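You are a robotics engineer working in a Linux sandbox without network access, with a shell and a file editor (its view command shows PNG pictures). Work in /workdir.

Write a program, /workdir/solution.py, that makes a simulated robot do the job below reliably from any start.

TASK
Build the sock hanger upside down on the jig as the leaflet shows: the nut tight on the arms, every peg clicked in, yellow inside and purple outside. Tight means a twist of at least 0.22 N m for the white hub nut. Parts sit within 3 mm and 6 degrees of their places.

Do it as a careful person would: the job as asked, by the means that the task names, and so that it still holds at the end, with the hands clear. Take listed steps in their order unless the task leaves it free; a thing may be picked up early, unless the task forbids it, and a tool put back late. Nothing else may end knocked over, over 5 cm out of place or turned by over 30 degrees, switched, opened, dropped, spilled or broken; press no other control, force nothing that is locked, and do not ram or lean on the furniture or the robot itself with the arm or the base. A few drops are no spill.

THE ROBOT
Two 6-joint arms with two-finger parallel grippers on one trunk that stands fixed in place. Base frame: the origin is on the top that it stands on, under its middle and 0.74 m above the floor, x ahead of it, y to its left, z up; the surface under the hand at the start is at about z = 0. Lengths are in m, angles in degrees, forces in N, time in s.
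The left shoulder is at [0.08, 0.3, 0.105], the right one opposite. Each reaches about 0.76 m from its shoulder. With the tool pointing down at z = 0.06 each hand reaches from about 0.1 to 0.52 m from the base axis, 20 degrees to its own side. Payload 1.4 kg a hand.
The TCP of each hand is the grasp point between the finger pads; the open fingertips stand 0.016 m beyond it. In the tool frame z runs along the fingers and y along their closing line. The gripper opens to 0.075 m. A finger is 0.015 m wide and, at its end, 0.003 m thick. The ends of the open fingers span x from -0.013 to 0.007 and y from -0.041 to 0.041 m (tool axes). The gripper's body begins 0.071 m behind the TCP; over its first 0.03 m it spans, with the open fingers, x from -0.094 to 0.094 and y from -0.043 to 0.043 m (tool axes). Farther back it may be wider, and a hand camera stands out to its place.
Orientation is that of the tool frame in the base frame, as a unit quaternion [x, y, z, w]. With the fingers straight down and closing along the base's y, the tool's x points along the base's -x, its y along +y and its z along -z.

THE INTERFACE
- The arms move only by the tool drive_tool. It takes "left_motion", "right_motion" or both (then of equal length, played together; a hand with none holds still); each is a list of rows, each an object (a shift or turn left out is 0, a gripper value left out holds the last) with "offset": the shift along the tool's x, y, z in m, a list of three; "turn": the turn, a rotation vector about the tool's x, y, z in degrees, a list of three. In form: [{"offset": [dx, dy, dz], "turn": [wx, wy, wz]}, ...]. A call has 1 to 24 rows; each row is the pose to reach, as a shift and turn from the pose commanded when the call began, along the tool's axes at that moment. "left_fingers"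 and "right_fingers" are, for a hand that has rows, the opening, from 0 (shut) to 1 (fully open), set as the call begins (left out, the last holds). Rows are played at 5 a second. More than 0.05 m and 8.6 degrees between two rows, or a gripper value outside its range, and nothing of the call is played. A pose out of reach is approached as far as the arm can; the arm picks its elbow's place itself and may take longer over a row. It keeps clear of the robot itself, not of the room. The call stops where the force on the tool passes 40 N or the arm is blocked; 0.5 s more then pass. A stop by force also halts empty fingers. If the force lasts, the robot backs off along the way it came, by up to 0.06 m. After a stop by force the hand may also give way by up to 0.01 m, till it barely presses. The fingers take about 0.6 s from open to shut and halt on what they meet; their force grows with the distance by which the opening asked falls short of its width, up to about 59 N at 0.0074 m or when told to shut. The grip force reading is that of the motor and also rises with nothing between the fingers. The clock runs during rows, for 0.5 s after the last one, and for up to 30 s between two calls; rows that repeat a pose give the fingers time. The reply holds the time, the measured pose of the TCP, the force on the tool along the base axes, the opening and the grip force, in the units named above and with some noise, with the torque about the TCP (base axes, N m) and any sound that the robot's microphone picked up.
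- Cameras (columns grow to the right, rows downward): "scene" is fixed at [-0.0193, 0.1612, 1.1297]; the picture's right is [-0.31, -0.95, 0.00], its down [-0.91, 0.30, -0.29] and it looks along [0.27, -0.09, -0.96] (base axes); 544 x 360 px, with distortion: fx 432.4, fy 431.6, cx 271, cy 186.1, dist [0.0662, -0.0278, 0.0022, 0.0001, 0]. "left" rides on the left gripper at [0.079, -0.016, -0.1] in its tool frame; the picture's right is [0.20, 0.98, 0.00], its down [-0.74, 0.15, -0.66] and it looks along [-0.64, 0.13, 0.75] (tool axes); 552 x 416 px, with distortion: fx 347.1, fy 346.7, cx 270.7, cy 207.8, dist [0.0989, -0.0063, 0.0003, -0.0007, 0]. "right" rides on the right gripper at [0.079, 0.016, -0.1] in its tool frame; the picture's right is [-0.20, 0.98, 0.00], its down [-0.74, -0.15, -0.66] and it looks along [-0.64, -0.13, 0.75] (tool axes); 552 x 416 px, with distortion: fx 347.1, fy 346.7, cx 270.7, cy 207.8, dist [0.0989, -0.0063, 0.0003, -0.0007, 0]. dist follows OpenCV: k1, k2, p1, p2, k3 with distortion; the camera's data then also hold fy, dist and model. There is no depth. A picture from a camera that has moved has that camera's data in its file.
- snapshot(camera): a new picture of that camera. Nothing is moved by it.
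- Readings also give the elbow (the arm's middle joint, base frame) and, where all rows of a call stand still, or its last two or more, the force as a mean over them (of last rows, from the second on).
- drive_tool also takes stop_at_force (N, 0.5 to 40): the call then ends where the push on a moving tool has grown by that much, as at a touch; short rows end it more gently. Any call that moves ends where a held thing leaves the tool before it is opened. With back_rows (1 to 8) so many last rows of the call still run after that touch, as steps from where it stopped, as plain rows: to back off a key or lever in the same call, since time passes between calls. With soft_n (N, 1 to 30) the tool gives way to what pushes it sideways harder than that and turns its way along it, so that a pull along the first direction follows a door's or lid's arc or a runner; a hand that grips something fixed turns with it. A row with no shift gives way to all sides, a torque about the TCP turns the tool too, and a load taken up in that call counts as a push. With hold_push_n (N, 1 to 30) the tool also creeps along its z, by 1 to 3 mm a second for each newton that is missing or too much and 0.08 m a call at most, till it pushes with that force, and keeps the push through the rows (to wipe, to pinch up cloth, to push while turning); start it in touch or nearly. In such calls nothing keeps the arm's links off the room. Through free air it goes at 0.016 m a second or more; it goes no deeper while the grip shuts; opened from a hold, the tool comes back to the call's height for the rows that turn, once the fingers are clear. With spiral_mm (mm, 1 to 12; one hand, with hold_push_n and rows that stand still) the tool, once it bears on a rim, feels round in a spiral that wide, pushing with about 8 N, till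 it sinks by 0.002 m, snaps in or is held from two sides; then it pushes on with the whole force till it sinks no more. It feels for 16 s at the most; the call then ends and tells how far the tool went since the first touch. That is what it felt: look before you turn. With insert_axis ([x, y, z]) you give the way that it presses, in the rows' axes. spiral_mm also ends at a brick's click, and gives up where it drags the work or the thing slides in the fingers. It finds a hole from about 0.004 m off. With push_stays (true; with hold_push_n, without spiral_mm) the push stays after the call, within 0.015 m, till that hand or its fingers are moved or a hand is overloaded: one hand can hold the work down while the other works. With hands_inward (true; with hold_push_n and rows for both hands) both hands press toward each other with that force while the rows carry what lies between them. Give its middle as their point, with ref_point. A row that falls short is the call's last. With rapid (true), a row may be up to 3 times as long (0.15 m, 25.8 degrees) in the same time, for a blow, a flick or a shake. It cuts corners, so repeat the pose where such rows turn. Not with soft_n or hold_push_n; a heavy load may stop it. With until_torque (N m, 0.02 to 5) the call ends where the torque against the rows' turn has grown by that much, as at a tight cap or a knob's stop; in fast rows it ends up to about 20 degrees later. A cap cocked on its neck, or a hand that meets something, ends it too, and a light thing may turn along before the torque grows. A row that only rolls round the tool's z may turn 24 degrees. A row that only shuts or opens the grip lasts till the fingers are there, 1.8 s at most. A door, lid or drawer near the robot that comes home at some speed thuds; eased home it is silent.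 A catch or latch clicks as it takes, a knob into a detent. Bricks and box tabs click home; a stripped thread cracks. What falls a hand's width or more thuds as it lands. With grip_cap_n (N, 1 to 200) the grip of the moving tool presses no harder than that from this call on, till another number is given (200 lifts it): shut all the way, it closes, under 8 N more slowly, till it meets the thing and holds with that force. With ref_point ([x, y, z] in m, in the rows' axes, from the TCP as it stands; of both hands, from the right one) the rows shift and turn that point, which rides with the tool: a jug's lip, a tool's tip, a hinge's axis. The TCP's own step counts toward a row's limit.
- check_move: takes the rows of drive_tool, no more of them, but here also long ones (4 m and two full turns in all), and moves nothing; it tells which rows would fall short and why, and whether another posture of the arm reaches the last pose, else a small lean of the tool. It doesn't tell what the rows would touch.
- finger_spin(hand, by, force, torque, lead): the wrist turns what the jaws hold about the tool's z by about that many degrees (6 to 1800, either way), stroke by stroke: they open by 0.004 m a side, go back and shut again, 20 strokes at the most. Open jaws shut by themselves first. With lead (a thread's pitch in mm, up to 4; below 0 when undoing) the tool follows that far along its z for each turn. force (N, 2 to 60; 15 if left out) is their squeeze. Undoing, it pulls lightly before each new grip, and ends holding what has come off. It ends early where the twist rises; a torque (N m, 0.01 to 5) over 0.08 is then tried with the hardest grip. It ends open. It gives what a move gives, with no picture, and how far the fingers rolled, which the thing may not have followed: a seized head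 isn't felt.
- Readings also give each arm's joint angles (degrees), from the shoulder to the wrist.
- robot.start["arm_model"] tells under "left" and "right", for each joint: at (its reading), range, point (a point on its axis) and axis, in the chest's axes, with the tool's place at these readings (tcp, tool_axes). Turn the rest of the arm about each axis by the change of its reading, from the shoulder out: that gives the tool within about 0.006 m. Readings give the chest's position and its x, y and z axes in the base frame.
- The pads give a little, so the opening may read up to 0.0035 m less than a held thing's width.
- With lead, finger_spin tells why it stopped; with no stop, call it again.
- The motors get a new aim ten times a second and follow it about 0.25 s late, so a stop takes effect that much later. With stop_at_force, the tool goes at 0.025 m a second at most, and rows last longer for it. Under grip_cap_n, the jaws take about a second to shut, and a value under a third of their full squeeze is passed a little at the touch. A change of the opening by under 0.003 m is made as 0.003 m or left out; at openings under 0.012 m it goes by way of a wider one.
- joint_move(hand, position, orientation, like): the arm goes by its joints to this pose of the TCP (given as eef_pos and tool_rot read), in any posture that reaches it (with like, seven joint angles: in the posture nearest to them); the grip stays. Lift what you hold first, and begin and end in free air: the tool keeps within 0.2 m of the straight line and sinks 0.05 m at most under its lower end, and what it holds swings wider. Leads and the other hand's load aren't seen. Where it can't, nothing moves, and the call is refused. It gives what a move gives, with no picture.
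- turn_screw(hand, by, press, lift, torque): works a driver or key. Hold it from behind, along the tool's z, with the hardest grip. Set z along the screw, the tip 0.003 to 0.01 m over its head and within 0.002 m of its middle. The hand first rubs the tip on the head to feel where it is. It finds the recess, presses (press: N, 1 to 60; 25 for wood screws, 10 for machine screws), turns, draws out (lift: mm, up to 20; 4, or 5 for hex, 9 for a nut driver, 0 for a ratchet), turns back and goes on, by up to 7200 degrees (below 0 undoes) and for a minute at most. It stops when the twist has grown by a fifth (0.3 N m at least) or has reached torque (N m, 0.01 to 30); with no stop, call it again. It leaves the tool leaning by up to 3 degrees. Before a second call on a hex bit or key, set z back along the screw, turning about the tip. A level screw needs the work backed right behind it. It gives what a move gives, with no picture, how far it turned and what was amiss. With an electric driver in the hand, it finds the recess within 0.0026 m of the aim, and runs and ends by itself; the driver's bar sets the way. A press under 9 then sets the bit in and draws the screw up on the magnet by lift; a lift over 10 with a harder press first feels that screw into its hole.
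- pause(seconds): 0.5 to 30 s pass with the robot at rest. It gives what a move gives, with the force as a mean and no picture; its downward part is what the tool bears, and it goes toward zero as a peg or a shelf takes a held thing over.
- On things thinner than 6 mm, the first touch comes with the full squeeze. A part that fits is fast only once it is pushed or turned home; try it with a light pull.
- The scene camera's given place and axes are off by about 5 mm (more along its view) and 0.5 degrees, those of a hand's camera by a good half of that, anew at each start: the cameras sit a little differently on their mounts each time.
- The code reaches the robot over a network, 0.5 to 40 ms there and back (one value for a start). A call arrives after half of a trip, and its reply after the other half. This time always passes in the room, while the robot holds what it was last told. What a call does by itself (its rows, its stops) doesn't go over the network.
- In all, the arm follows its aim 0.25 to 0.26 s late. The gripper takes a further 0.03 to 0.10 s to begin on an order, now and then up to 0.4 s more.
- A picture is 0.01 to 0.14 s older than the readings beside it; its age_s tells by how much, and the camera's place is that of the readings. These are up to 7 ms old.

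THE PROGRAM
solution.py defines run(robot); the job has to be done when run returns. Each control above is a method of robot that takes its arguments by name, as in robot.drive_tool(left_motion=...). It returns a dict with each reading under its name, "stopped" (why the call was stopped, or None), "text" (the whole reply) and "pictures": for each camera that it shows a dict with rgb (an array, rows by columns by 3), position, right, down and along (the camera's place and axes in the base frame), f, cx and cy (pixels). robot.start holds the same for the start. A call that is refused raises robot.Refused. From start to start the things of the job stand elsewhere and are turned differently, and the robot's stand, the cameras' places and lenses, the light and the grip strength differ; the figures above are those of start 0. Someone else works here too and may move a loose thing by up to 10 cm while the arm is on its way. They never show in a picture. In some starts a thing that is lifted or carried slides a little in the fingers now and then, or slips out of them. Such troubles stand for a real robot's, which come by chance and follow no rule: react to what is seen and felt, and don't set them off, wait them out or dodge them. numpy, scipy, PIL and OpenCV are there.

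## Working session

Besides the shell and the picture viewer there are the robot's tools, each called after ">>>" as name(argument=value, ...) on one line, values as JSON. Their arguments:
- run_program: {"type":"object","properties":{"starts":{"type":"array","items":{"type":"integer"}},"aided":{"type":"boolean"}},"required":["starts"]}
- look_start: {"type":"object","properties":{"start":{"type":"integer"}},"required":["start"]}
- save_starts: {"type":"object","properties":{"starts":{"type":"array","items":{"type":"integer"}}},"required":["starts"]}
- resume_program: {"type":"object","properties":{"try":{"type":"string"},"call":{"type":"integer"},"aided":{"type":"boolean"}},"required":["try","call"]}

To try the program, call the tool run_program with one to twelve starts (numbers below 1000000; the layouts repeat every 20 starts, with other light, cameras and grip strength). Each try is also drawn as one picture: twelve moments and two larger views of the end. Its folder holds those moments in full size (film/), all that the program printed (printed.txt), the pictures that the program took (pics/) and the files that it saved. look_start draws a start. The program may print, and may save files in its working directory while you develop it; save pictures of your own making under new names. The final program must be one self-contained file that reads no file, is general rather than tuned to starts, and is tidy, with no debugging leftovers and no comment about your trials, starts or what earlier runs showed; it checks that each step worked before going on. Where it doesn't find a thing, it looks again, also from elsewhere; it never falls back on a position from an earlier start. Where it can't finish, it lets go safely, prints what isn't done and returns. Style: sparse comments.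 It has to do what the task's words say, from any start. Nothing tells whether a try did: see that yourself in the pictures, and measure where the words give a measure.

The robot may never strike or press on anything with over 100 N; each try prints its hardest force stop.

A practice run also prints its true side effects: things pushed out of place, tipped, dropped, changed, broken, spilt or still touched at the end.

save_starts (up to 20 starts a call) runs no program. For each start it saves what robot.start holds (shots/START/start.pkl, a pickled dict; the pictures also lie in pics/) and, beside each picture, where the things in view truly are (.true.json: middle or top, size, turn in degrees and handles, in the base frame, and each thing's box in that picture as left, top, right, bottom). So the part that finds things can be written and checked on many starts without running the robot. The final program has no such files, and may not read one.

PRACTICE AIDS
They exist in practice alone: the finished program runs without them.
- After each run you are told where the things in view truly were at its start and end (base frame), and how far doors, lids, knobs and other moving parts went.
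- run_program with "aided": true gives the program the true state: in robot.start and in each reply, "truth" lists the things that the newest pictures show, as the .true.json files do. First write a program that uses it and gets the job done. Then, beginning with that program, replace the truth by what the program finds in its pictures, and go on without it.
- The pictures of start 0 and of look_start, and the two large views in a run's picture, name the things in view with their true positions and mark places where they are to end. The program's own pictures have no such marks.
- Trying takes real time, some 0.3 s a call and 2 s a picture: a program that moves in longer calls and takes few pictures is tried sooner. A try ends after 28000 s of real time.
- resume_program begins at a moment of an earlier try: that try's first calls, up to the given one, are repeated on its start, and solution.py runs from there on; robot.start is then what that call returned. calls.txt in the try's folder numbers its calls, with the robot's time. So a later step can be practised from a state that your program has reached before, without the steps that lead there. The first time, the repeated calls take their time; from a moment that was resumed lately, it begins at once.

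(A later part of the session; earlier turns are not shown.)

View /workdir/v/a.png

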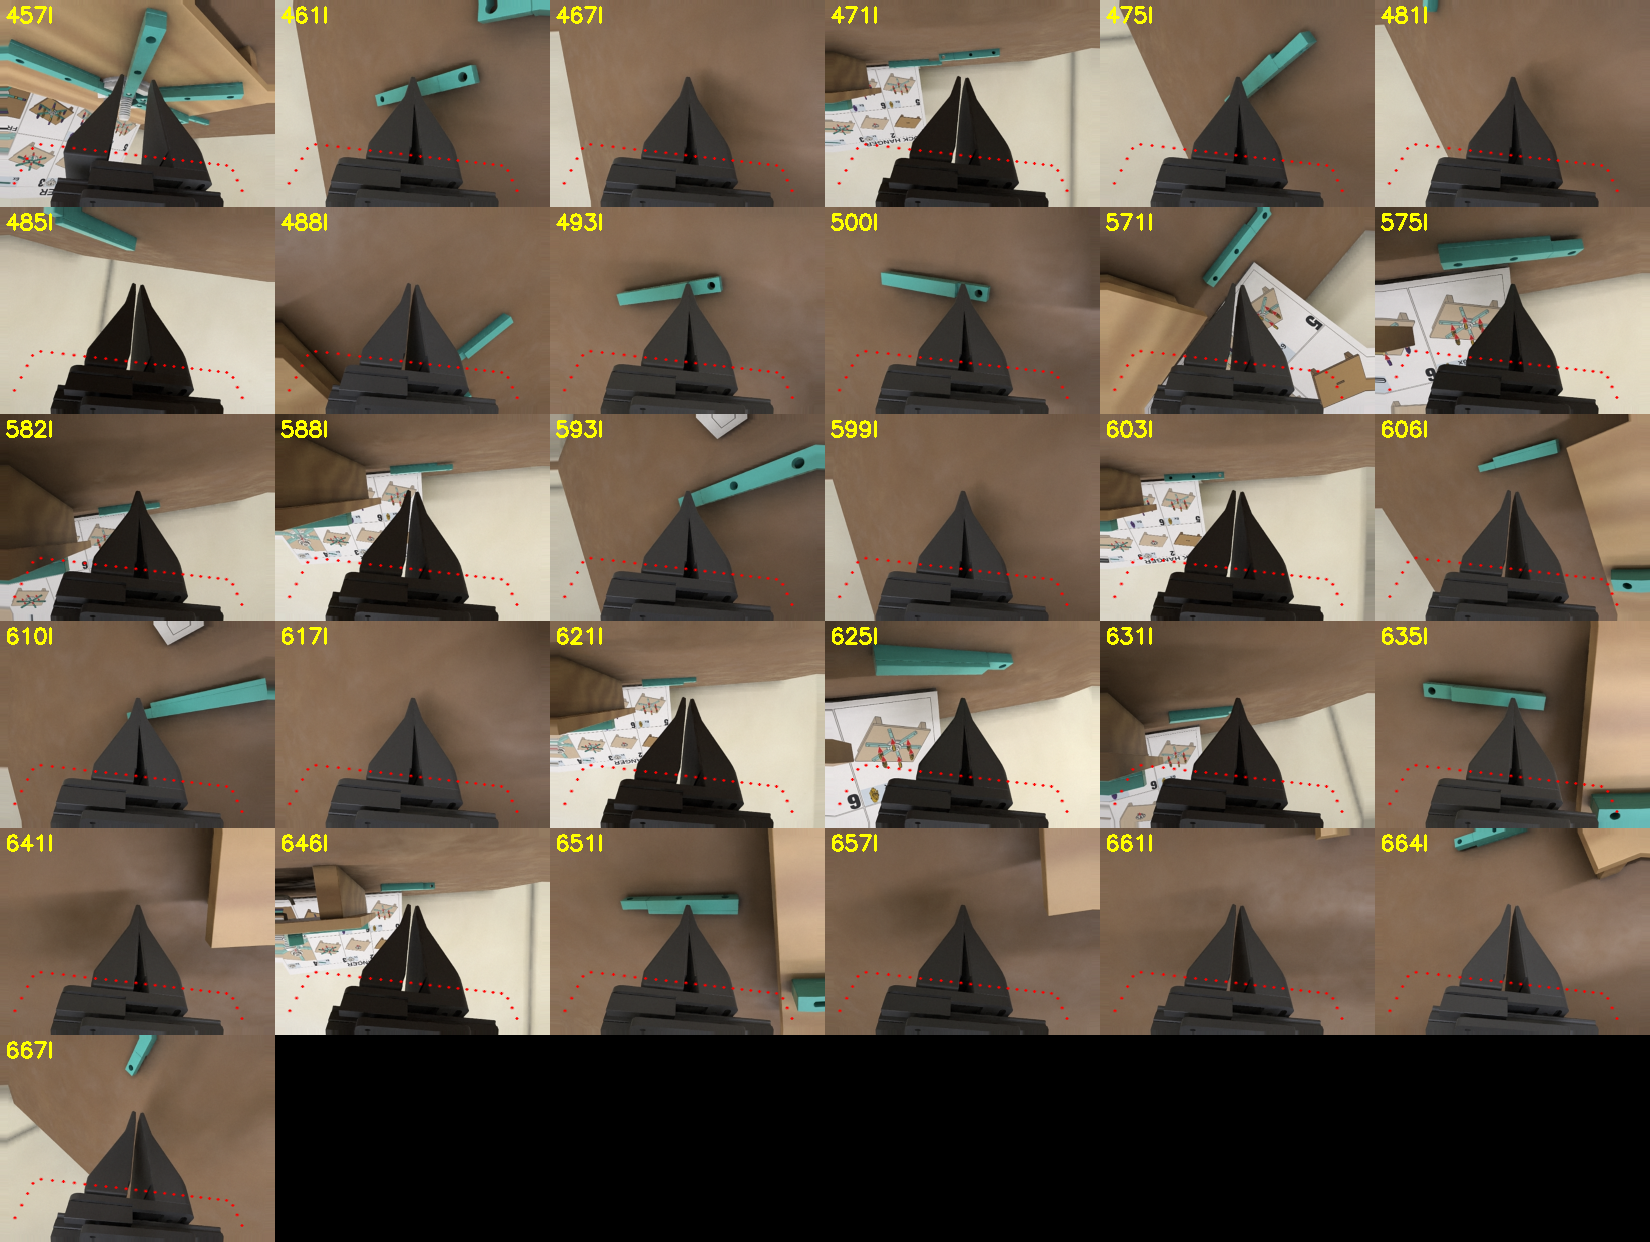

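```bash
cd /workdir && ls src dev && wc -l src/*.py && cat dev/final.sh
```

```text
dev:
c1.py
c10.py
c11.py
c12.py
c13.py
c2.py
c3.py
c4.py
c5.py
c6.py
c7.py
c8.py
c9.py
c_.py
cams.pkl
common.py
e1.py
e_.py
ed.py
final.sh
fingers.pkl
fs.py
g1.py
g2.py
g3.py
g4.py
g5.py
geo.py
h1.py
h2.py
hd.py
hl.sh
hubposes.pkl
hv.py
id1.py
id2.py
id3.py
id4.py
id5.py
id6.py
id7.py
ih.py
k1.py
k2.py
k3.py
k4.py
k5.py
kin_old.py
lint.py
mem.py
mk.sh
mos.py
n1.py
off.py
p1.py
p2.py
p3.py
p4.py
par.json
par.sh
pk.py
plan_sidepush.py
r1.py
rec.py
res.py
s1.py
s2.py
s3.py
shape_old.py
sum.py
sum.sh
sv.py
t1.py
t2.py
t3.py
t4.py
t5.py
task_v1.py
tq.py
tr.sh
two.sh
u1.py
u2.py
w1.py
x1.py
x2.py
x3.py
x4.py
x5.py
x6.py
x7.py
x8.py
x9.py
x_guard.py
x_roll.py
xlib.py

src:
kin.py
look.py
models.py
motion.py
plan.py
shape.py
task.py
vision.py
world.py
   189 src/kin.py
   115 src/look.py
    90 src/models.py
   330 src/motion.py
   328 src/plan.py
   132 src/shape.py
   541 src/task.py
   198 src/vision.py
   733 src/world.py
  2656 total
#!/bin/bash
cd /workdir; cat src/{kin,shape,models,vision,world,motion,plan,look,task}.py | grep -v '# DEV$' > solution.py; python3 -B -c "import solution"; python3 -B dev/lint.py; md5sum solution.py
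```

```bash
cd /workdir && cat src/task.py
```

```text
# ----------------------------------------------------------------- the job

GRIP_PLAY = spread(0.6, 0.3, 0.6, 0.5, 2, 0.5)
SEAT_PLAY = {HUB: spread(0.4, 0.4, 0.1, 0.2, 0.2, 1), ARM: spread(0.4, 0.4, 0.1, 0.4, 0.2, 1.5),
             NUT: spread(0.3, 0.3, 3, 1, 1, 1), PEG: spread(0.3, 0.3, 0.2, 1, 1, 3)}
RELEASE_PLAY = spread(0.7, 0.7, 1.2, 0.4, 1.5, 2)
SWING = spread(0.1, 0.1, 0, 0, 0, 1.2)
ENTERED = {HUB: 0.004, ARM: 0.0028, NUT: 0.007, PEG: 0.0025}
MOUTH = 0.003, 0.0086  # how high a peg stands that is in its hole but not clicked in
TAPS = [0 * UP] * 2 + [0.002 * direction(yaw) for yaw in (0, 180, 60, 240, 120, 300)]
DRAG_FORCE, CLICK_FORCES = 3, np.arange(3, 38, 1.5).reshape(-1, 3)
NUT_START, PITCH, NUT_GAPE = 0.027, 0.002, 0.046
TIGHT = 0.5  # N m as read, which includes up to 0.15 of joint friction
FULL_GRIP, LIGHT_GRIP = 200, 14
STRAIGHT, HUB_PLAY = 0.6, 1.5


class Builder:
    def __init__(self, robot):
        self.world = World(Belief())
        self.hands = left, right = [Hand(robot, self.world, side) for side in SIDE]
        left.other, right.other = right, left
        self.lookout = Lookout(self.world, self.hands)
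        self.look, self.sight = self.lookout.look, self.lookout.sight
        self.tight = False

    def approach(self, part, hand, grasp):
        """Bring the open fingers up to a part, and return the pose at which they are to shut."""
        planned = part.pose

        def tool(back):
            if not part.known or (np.array(gap(part.pose, planned)) > (0.008, 6)).any():
                raise Stale(f"the {part} lies otherwise than thought")
            return part.pose @ grasp.entry @ pose(None, (0, 0, -back))

        if not (part.parent or self.sight(part, [hand])):
            self.world.lose(part)
        hand.travel(tool(STANDOFF), grasp.opening)
        try:
            self.look(hand)
            hand.settle(tool(0.018), 0.0015)
            self.look(hand)
            return tool(0)
        except Setback:
            hand.back_off()
            raise

    def pick(self, part, hand, grasp):
        goal, rise = self.approach(part, hand, grasp), self.world.sunk(part) + HOVER
        width = grasp.opening
        try:
            hand.slide(goal, 0.005)
            hand.settle(goal, 0.002)
            if gap(hand.pose, goal)[0] > 0.005:
                raise Setback(f"the fingers did not get round the {part}")
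            with contextlib.suppress(Setback):
                hand.set_fingers(grasp.width + 0.004)
            before = hand.pose
            width = hand.set_fingers(0.0, rows=4, grip_cap_n=FULL_GRIP)
            note("gripped", part, width, grasp.width, gap(hand.pose, goal))  # DEV
            if not -0.004 < width - grasp.width < 0.002:
                raise Setback(f"the grip on the {part} failed")
        except Setback:
            hand.set_fingers(grasp.opening)
            part.unsettle(4)
            hand.back_off()
            if width < 0.002:
                self.world.lose(part)
            raise
        self.world.former_places.append(part.centre)
        part.hand_to(hand)
        slip = part.local @ grasp.tool
        slip = pose(rotation(rotvec(slip[:3, :3]) * (0, 1, 0)), slip[:3, 3] * (1, 0, 1))
        part.local = slip @ inv(grasp.tool)
        dragged = np.r_[(inv(before) @ hand.pose)[:3, 3], 0, 0, 0]
        part.loosen(GRIP_PLAY + np.outer(dragged, dragged) / 2, hand.pose)
        if grasp.entry is not grasp.tool:
            part.put(hand.pose @ inv(grasp.tool), SLIP + 4 * GRIP_PLAY, hand.pose, hand)
        hand.load = part
        part.held_in = hand.picture() if part.kind is PEG and grasp.entry is grasp.tool else None
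        hand.slide(shifted(hand.pose, UP * rise), 0.005)
        # A peg's outline is easily mistaken among the others, so it is measured over its seat.
        if not part.held_in:
            self.look(hand)
        elif (view := hand.picture()).repeats(part.held_in, part):
            part.held_in = view

    def drag(self, part, hand, start, shift):
        """Press on a part with the shut fingertips and draw it along the table."""
        planned = part.pose
        hand.travel(shifted(start, 0.02 * UP), 0.0)
        self.look(hand)
        if not part.known or gap(part.pose, planned)[0] > 0.008:
            raise Stale(f"the {part} lies otherwise than thought")
        start = pose(start[:3, :3], apply(part.pose @ inv(planned), start[:3, 3]))
        hand.settle(shifted(start, 0.008 * UP), 0.0015)
        shares = np.r_[[0] * 5, np.arange(0, 1, 0.005 / np.linalg.norm(shift)), [1] * 5]
        forces = DRAG_FORCE * np.interp(range(len(shares)), np.r_[0, 4, -4, -1] % len(shares),
                                        (0, 1, 1, 0))
        try:
            hand.push([shifted(start, share * shift) for share in shares],
                      apply(hand.pose, (0, 0, 0.016)), forces)
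        finally:
            part.lay(shifted(part.pose, (hand.pose - start)[:3, 3] * (1, 1, 0)), 10, 15)
            self.world.lose(part)
            hand.slide(shifted(hand.pose, 0.02 * UP))
        self.look(hand)

    def hover(self, part, hand, seat):
        """Hold the part over its seat, high enough for the camera to see how it is held."""
        room = Room(hand)
        tools = [shifted(seat.pose, UP * (seat.depth + HOVER * k)) @ inv(part.local)
                 for k in range(1, 7)]
        hand.travel(min(tools, key=lambda T: (
            self.world.obscured(hand, T) + 3 * T[2, 3] + (room.pose_clearance(T) < 0.002))))
        self.watch(hand, seat)

    def insert(self, part, hand, seat):
        """Lower the part into its seat; where it lands on the rim, try again close by."""
        def tool(height):
            return shifted(seat.pose, aside + height * UP) @ inv(part.local)

        def miss():
            return part.pose[:3, 3] - seat.pose[:3, 3]

        clicks, presses, last = part.kind is PEG and seat.final, [6, 8, 8], np.inf
        hand.sounds = ""
        for tap, aside in enumerate(TAPS @ about(UP, heading(hand.pose[:3, 0])).T):
            hand.slide(tool(seat.depth + 0.005), 0.005)
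            if tap % 3 == 2:
                part.held_in = None
            self.watch(hand, seat)
            hand.settle(tool(seat.depth + 0.004), 0.0006 if seat.depth else 0.002)
            for aim in np.arange(miss()[2] - 0.015, -0.015, -0.015).clip(0):
                hand.slide(tool(aim), 0.003)
                if miss()[2] > aim + 0.005:
                    break
            if not seat.depth:
                return True
            hand.push(tool(max(miss()[2] - 0.005, 0)), part.pose[:3, 3],
                      [2.5] * (len(SHAKE) - 2) + [1, 1], shake=True)
            self.watch(hand, seat)
            note("down", aside * 1000, miss() * 1000)  # DEV
            height = miss()[2]
            on_rim = height > seat.depth or abs(height - last) < 0.0004
            if clicks and MOUTH[0] < height < MOUTH[1] and math.hypot(*miss()[:2]) < 0.004:
                self.click(hand, shifted(tool(0), (miss() - aside) * (1, 1, 0)), presses.pop(0))
                on_rim = True
            if "snap" in hand.sounds if clicks else height < ENTERED[part.kind]:
                return True
            if part.kind is PEG and on_rim and 0.001 < abs(seat.depth - miss()[2]) < 0.009:
                self.world.touch(part, seat.holder, seat.depth - miss()[2])
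            if not presses or height < -0.003:
                break
            last = miss()[2]
            hand.slide(shifted(hand.pose, UP * max(seat.depth + 0.004 - last, 0.003)), 0.005)
        return False

    def watch(self, hand, seat):
        """Look at a seat, bearing in mind that a mounted arm swings at a touch."""
        if seat.holder.kind is ARM:
            seat.holder.loosen(SWING)
        return self.look(hand)

    def click(self, hand, T, stages):
        """Press the held peg ever harder until it snaps in."""
        peg = hand.load
        with contextlib.suppress(Setback):
            for forces in CLICK_FORCES[:stages]:
                hand.push(T, peg.pose[:3, 3], forces)
                if "snap" in hand.sounds or hand.reply[f"{hand.side}_ft_force"][2] > 32:
                    break
            top = forces[-1]
            hand.push(T, peg.pose[:3, 3], [top + 1, *np.linspace(top + 2, 1, 7), 1])
        note("click", forces[-1], hand.sounds.count("snap"))  # DEV

    def set_down(self, part, hand, seat):
        grip = part.local
        self.hover(part, hand, seat)
        if (np.array(gap(part.local, grip)) > (0.004, 4)).any():
            raise Stale(f"the {part} has slid in the fingers")
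        try:
            if not self.insert(part, hand, seat):
                raise Setback(f"the {part} does not go in")
        except Setback:
            if hand.load:
                part.loosen(SLIP / 4, hand.pose)
                rise = seat.depth + HOVER + seat.pose[2, 3] - part.pose[2, 3]
                hand.slide(shifted(hand.pose, UP * max(rise, 0.005)), 0.005)
            seat.holder.unsettle(1.0)
            hand.doubt(0.03)
            raise
        hand.load = part.held_in = None
        part.hand_to(seat.holder)
        if seat.depth:
            part.loosen(RELEASE_PLAY)
        else:
            part.lay(seat.pose, 4, 5)
        if part.kind is PEG and seat.depth:
            self.seat(part, seat)
        opening = hand.posture.opening + LET_GO
        if not seat.steady:
            self.topple(part, hand)
        hand.set_fingers(opening)
        hand.back_off()
        view = self.watch(hand, seat)
        if seat.depth and part.kind is not PEG:
            self.confirm(part, seat, view)

    def topple(self, part, hand):
        """Ease the grip on a part that stands on an edge, and draw it over towards the hand."""
        hand.push(hand.pose, hand.pose[:3, 3], [1, 2, 2.5])
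        self.world.lose(part)
        hand.set_fingers(hand.posture.opening + LET_GO / 2)
        hand.slide(shifted(hand.pose, -0.025 * hand.pose[:3, 2] * (1, 1, 0)), 0.002)

    def seat(self, part, seat):
        part.put(seat.pose, SEAT_PLAY[part.kind], parent=seat.holder)
        part.seat = seat if seat.final else None

    def confirm(self, part, seat, view=None):
        """Count a part as mounted once it is seen to sit in its seat."""
        if not (view and part.seen_in is view or part.known and self.sight(part)):
            self.world.lose(part)
            raise Setback(f"the {part} is not in its place")
        shift, turn = gap(part.pose, seat.pose)[0], angle(part.pose[:3, 0], seat.pose[:3, 0])
        note("seated", part, (part.pose - seat.pose)[:3, 3] * 1000, turn)  # DEV
        if shift > ENTERED[part.kind] + 0.001 or turn > (2.5 if part.kind is ARM else 6):
            raise Setback(f"the {part} sits askew")
        self.seat(part, seat)

    def install(self, part, seats, shunned, failures):
        """Bring a part to one of the seats, putting it down on the way as often as needed."""
        move = None
        for _ in range(14):
            self.lookout.search([part], 8)
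            if not part.known:
                raise Setback(f"the {part} was not found")
            planner, last = Planner(self.hands, part, shunned), move
            stops = last.stops if last else []
            weary = planner.held and not last and failures in (2, 4, 6)
            move = (weary and planner.rest_at(planner.rests()) or planner.roll_over()
                    or planner.best(seats, stops) or planner.held and planner.unload(stops))
            if not move:
                self.make_reachable(part, planner, failures)
                continue
            note("move", part, move)  # DEV
            if planner.held and last and last.seat.final and not move.seat.final:
                shunned.append((last.hand, last.grasp))
            try:
                if planner.held:
                    self.set_down(part, move.hand, move.seat)
                else:
                    self.pick(part, move.hand, move.grasp)
            except Stale:
                note("stale", sys.exc_info()[1])  # DEV
                continue
            except Setback:
                shunned.append((move.hand, move.grasp))
                raise
            if part.seat:
                return
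        raise Setback(f"the {part} does not stay as it is put")

    def make_reachable(self, part, planner, failures):
        """Drag a part that can't be gripped; before it comes to that, see how it really lies."""
        drag = failures > 1 and not part.parent and planner.drag(0.05 * (failures < 4))
        note("drag", drag and drag[2:])  # DEV
        if drag:
            with contextlib.suppress(Stale):
                self.drag(part, drag.hand, drag.start, drag.shift)
            return
        part.clearest = 0.0
        if not (planner.held or self.sight(part)):
            self.world.lose(part)
        raise Setback(f"the {part} can't be reached")

    def fill(self, parts, places):
        """Fill each place, a list of equally good seats, with one of the parts."""
        world = self.world
        shunned, failures = {part: [] for part in parts}, dict.fromkeys(parts, 0)
        while free := [part for part in parts if not part.seat]:
            empty = [place for place in places if not any(
                part.seat and gap(part.pose, place[0].pose)[0] < 0.01 for part in parts)]
            part, ready = free[0], [hand.load for hand in self.hands if hand.load]
            try:
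                if not ready:
                    self.lookout.search(free, 3 if any(part.known for part in free) else 12)
                    rank = {part: failures[part] // 2 - (world.support(part.centre) > 0.05)
                            for part in free if part.known}
                    ready = [part for part in rank if rank[part] == min(rank.values())]
                if not ready:
                    raise Setback(f"the {part} was not found")
                part, seats = next_pair(self.hands, ready, empty)
                self.install(part, seats, shunned[part], failures[part])
            except Setback:
                note("setback", sys.exc_info()[1])  # DEV
                failures[part] += 1
                if failures[part] > 8:
                    raise

    def recheck(self, parts):
        """Look at the mounted parts once more; those that have left their seats count as loose."""
        for part in parts:
            seat, part.seat = part.seat, None
            part.loosen(RELEASE_PLAY)
            with contextlib.suppress(Setback):
                self.confirm(part, seat)
        return all(part.seat for part in parts)

    def nut_height(self):
        return (inv(self.world.hub.pose) @ self.world.nut.pose)[2, 3]

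    def about_stud(self, T, deg):
        """The pose T after it has been screwed down with the nut by so many degrees."""
        hub = self.world.hub.pose
        return shifted(spun(T, hub[:3, 2], -deg, hub[:3, 3]), -UP * PITCH * deg / 360)

    def swing(self, hand, start, first, last, push=0.0, **options):
        turns = np.linspace(first, last, int(abs(last - first) / 7) + 2)[1:]
        hand.push([self.about_stud(start, deg) for deg in turns], self.world.nut.centre,
                  [push] * len(turns), **options)

    def stroke_plan(self):
        """The hand, its grip on the nut and the sweep of the longest turning stroke."""
        world, options = self.world, []
        turns = np.arange(0, 720, 10)
        drop = self.nut_height() - ARM_HEIGHT / 1000
        for hand, lean in itertools.product(self.hands, range(-40, 41, 10)):
            room = Room(hand, [world.nut, world.hub])
            grasp = next(pinches((0, 0, 0), direction(90), -UP, [lean], 34.4, floor=8))
            grips = [flat(0, 0, 0, -deg) @ grasp.tool for deg in turns[:36]]
            fine = [all(hand.solve(U)[1] > 4 for U in (T, T @ flat(0, 0, -STANDOFF, 0)))
                    and room.pose_clearance(shifted(T, -drop * UP), NUT_GAPE) > 0.002
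                    for T in world.nut.pose @ grips] * 2
            for k, grip in enumerate(grips):
                sweep = min(10 * (fine[k:] + [False]).index(False) - 10, 165)
                options.append((sweep - 1.5 * abs(lean), hand, grip, sweep))
        _, hand, grip, sweep = max(options, key=lambda option: (option[3] > 20, option[0]))
        if sweep <= 20:
            raise Setback("the nut can't be reached for turning")
        return hand, grip, sweep

    def stroke(self, hand, start, sweep, firm):
        """Turn the nut until it resists; a firm stroke goes in small steps, up to full torque."""
        hand.set_fingers(0.0, rows=4, grip_cap_n=FULL_GRIP if firm else LIGHT_GRIP)
        if not firm:
            with contextlib.suppress(Setback):
                self.swing(hand, start, 0, sweep, 1.0, until_torque=0.12)
                return False
            return True
        deg, torques, tight = 0, np.zeros(1), False
        while deg < sweep and not tight:
            deg += np.interp(torques[-1], (0.2, TIGHT), (3, 1))
            hand.push(self.about_stud(start, deg), self.world.nut.centre, [1, 1])
            torques = np.append(torques, hand.reply[f"{hand.side}_moment"][2])
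            # A weak grip slips round the nut a little short of the full torque.
            tight = sum(torques >= TIGHT) >= 3 or sum(torques >= 0.8 * TIGHT) >= 12
        note("torques", torques)  # DEV
        hand.push(self.about_stud(start, deg - torques[-1] * 6), self.world.nut.centre, [1, 1])
        return tight

    def screw(self):
        """Run the nut down onto the arms and tighten it."""
        nut, firm = self.world.nut, False
        hand, grip, sweep = self.stroke_plan()
        hand.travel(nut.pose @ grip @ flat(0, 0, -STANDOFF, 0), NUT_GAPE)
        self.look(hand)
        for _ in range(8 + 3200 // sweep):
            start = nut.pose @ grip
            hand.slide(start, 0.005)
            hand.settle(start, 0.001)
            try:
                resisted = self.stroke(hand, start, sweep, firm)
            finally:
                hand.set_fingers(NUT_GAPE)
            self.swing(hand, start, wrap(heading(start[:3, 1]) - heading(hand.pose[:3, 1])), 0)
            hand.resync()
            nut.loosen(spread(0.1, 0.1, 1.5, 0.3, 0.3, 0))
            self.look(hand)
            note("stroke", sweep, firm, resisted, self.nut_height())  # DEV
            if firm and resisted:
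                break
            firm = resisted
        else:
            raise Setback("the nut does not come tight")
        hand.back_off()
        note("tight", self.nut_height())  # DEV
        if self.nut_height() > ARM_HEIGHT / 1000 + 0.002:
            raise Setback("the nut binds above the arms")
        self.tight = True

    def skew(self, part):
        """How many degrees the hub stands off its slot, or an arm's outer hole off its line."""
        turn = inv(part.seat.local) @ part.local if part.kind is ARM else pose(part.local[:3, :3])
        return wrap(heading(apply(turn, (PEG_HOLES["purple"] / 1000, 0, 0))), 60)

    def strays(self):
        """How far (mm) each outer hole lies off its line, by the hub and by the jig."""
        own = np.radians([self.skew(arm) for arm in self.world.arms]) * PEG_HOLES["purple"]
        shared = math.radians(self.skew(self.world.hub)) * (PIN_RADIUS + PEG_HOLES["purple"])
        return np.array([own, own + shared])

    def gauge(self, arm):
        self.world.hub.loosen(SEAT_PLAY[HUB] / 10)
        arm.loosen(SWING)
        self.sight(arm)
        note("swung", self.skew(arm), self.skew(self.world.hub))  # DEV
        return self.skew(arm)

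    def steer(self, peg, hub_skew, arm_skew):
        """Take an outer peg and swing it until the hub and its arm stand at these angles."""
        hub, arm = self.world.hub, peg.parent
        move = Planner(self.hands, peg).plan([Seat(peg, np.eye(4), 0.0, True)])
        if move is None:
            raise Setback("an outer peg can't be reached")
        hand, grasp = move.hand, move.grasp
        aim = self.approach(peg, hand, grasp)
        goal = spun(aim, UP, arm_skew - self.skew(arm), arm.pose[:3, 3])
        goal = spun(goal, UP, hub_skew - self.skew(hub), hub.pose[:3, 3])
        way = arm.pose[:3, 1] * np.sign(arm.pose[:3, 1] @ (goal - aim)[:3, 3])
        try:
            hand.slide(aim, 0.005)
            hand.settle(aim, 0.001)
            hand.set_fingers(0.0, rows=4, grip_cap_n=LIGHT_GRIP)
            for _ in range(8):
                left = way @ (goal - hand.pose)[:3, 3]
                if left < 0.0002:
                    break
                aim = pose(goal[:3, :3], aim[:3, 3] + way * np.clip(left, 0.001, 0.0025))
                hand.trace([aim])
            hand.slide(hand.pose)
        finally:
            hub.loosen(SEAT_PLAY[HUB])
            hand.set_fingers(grasp.opening)
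            hand.back_off()

    def straighten(self, pegs):
        """Swing the pegs' arms into line with the hub, aiming past it by what they spring back."""
        lead = 0.4
        for peg, attempt in itertools.product(pegs, range(3)):
            skew = self.skew(peg.parent)
            if abs(skew) > STRAIGHT + 0.15 * attempt:
                way = -np.sign(skew)  # the hub turns to the end of its play before the arm gives
                play = max(HUB_PLAY, way * self.skew(self.world.hub))
                with contextlib.suppress(Setback):
                    self.steer(peg, way * play, way * lead)
                    lead = np.clip(lead - 0.6 * way * self.gauge(peg.parent), 0, 1.5)

    def square(self, pegs):
        """Turn the whole star into line with the jig."""
        for peg in pegs[:3]:
            own, total = self.strays()
            if abs(total.min() + total.max()) < 1.2:
                break
            best = -math.degrees((own.min() + own.max()) / 2 / (PIN_RADIUS + PEG_HOLES["purple"]))
            with contextlib.suppress(Setback):
                self.steer(peg, best, self.skew(peg.parent))
            self.gauge(peg.parent)

    def align(self):
        outer = [peg for peg in self.world.pegs if peg.colour == "purple"]
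        for limit in (1.6, 2.0, 2.3, np.inf):
            for peg in outer:
                self.gauge(peg.parent)
            note("strays", self.strays().ravel())  # DEV
            if abs(self.strays()).max() < limit:
                break
            self.straighten(outer)
            self.square(sorted(outer, key=lambda peg: abs(self.skew(peg.parent))))

    def mount(self, parts, places):
        for _ in range(3):
            self.fill(parts, places)
            if self.recheck(parts):
                return
        self.fill(parts, places)

    def build(self):
        world = self.world
        self.lookout.survey()
        self.lookout.calibrate()
        # Tightening turns the hub to the end of its play, so it is set down halfway there.
        self.fill([world.hub], [[Seat(world.jig, flat(0, 0, JIG_TOP / 1000, yaw - 0.7), 0.058, True)
                                 for yaw in (0, 180)]])
        self.mount(world.arms, [
            [Seat(world.hub, flat(*direction(yaw) * PIN_RADIUS / 1000, yaw), 0.009, True)]
            for yaw in range(0, 360, 60)])
        self.fill([world.nut], [[Seat(world.hub, flat(0, 0, NUT_START, yaw), 0.014, True)
                                 for yaw in range(0, 360, 15)]])
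        note("mark")  # DEV
        for attempt in itertools.count(1):
            try:
                if not self.tight:
                    self.screw()
                break
            except Setback:
                note("setback", sys.exc_info()[1])  # DEV
                if attempt > 2:
                    raise
        for part in (world.hub, *world.arms):
            part.loosen(SEAT_PLAY[part.kind])
        for colour, x in PEG_HOLES.items():
            self.fill([peg for peg in world.pegs if peg.colour == colour], [
                [Seat(arm, flat(x / 1000, 0, ARM_HEIGHT / 1000, yaw), STEM / 1000, True)
                 for yaw in (0, 180)] for arm in world.arms])
        note("mark")  # DEV
        self.align()

    def withdraw(self):
        """Put down whatever is held and take the hands away."""
        for hand in self.hands * 3:
            with contextlib.suppress(Setback):
                if hand.load and (move := Planner(self.hands, hand.load).unload()):
                    self.set_down(hand.load, hand, move.seat)
                hand.park()

    def undone(self):
        faults = [f"{part} not mounted" for part in self.world.parts if not part.seat]
        if self.tight:
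            faults += ["arm out of line"] * sum(abs(self.strays()).max(0) > 3)
        else:
            faults.append("nut not tight")
        return [f"{faults.count(fault)} x {fault}" for fault in dict.fromkeys(faults)]


def run(robot):
    builder = Builder(robot)
    DEV["builder"] = builder  # DEV
    try:
        builder.build()
    except (Setback, ValueError) as trouble:
        print(f"Stopped: {trouble}.")
    finally:
        builder.withdraw()
    if undone := builder.undone():
        print(f"Not done: {', '.join(undone)}.")
    else:
        print(f"The sock hanger is built, true to {abs(builder.strays()).max():.1f} mm.")
```

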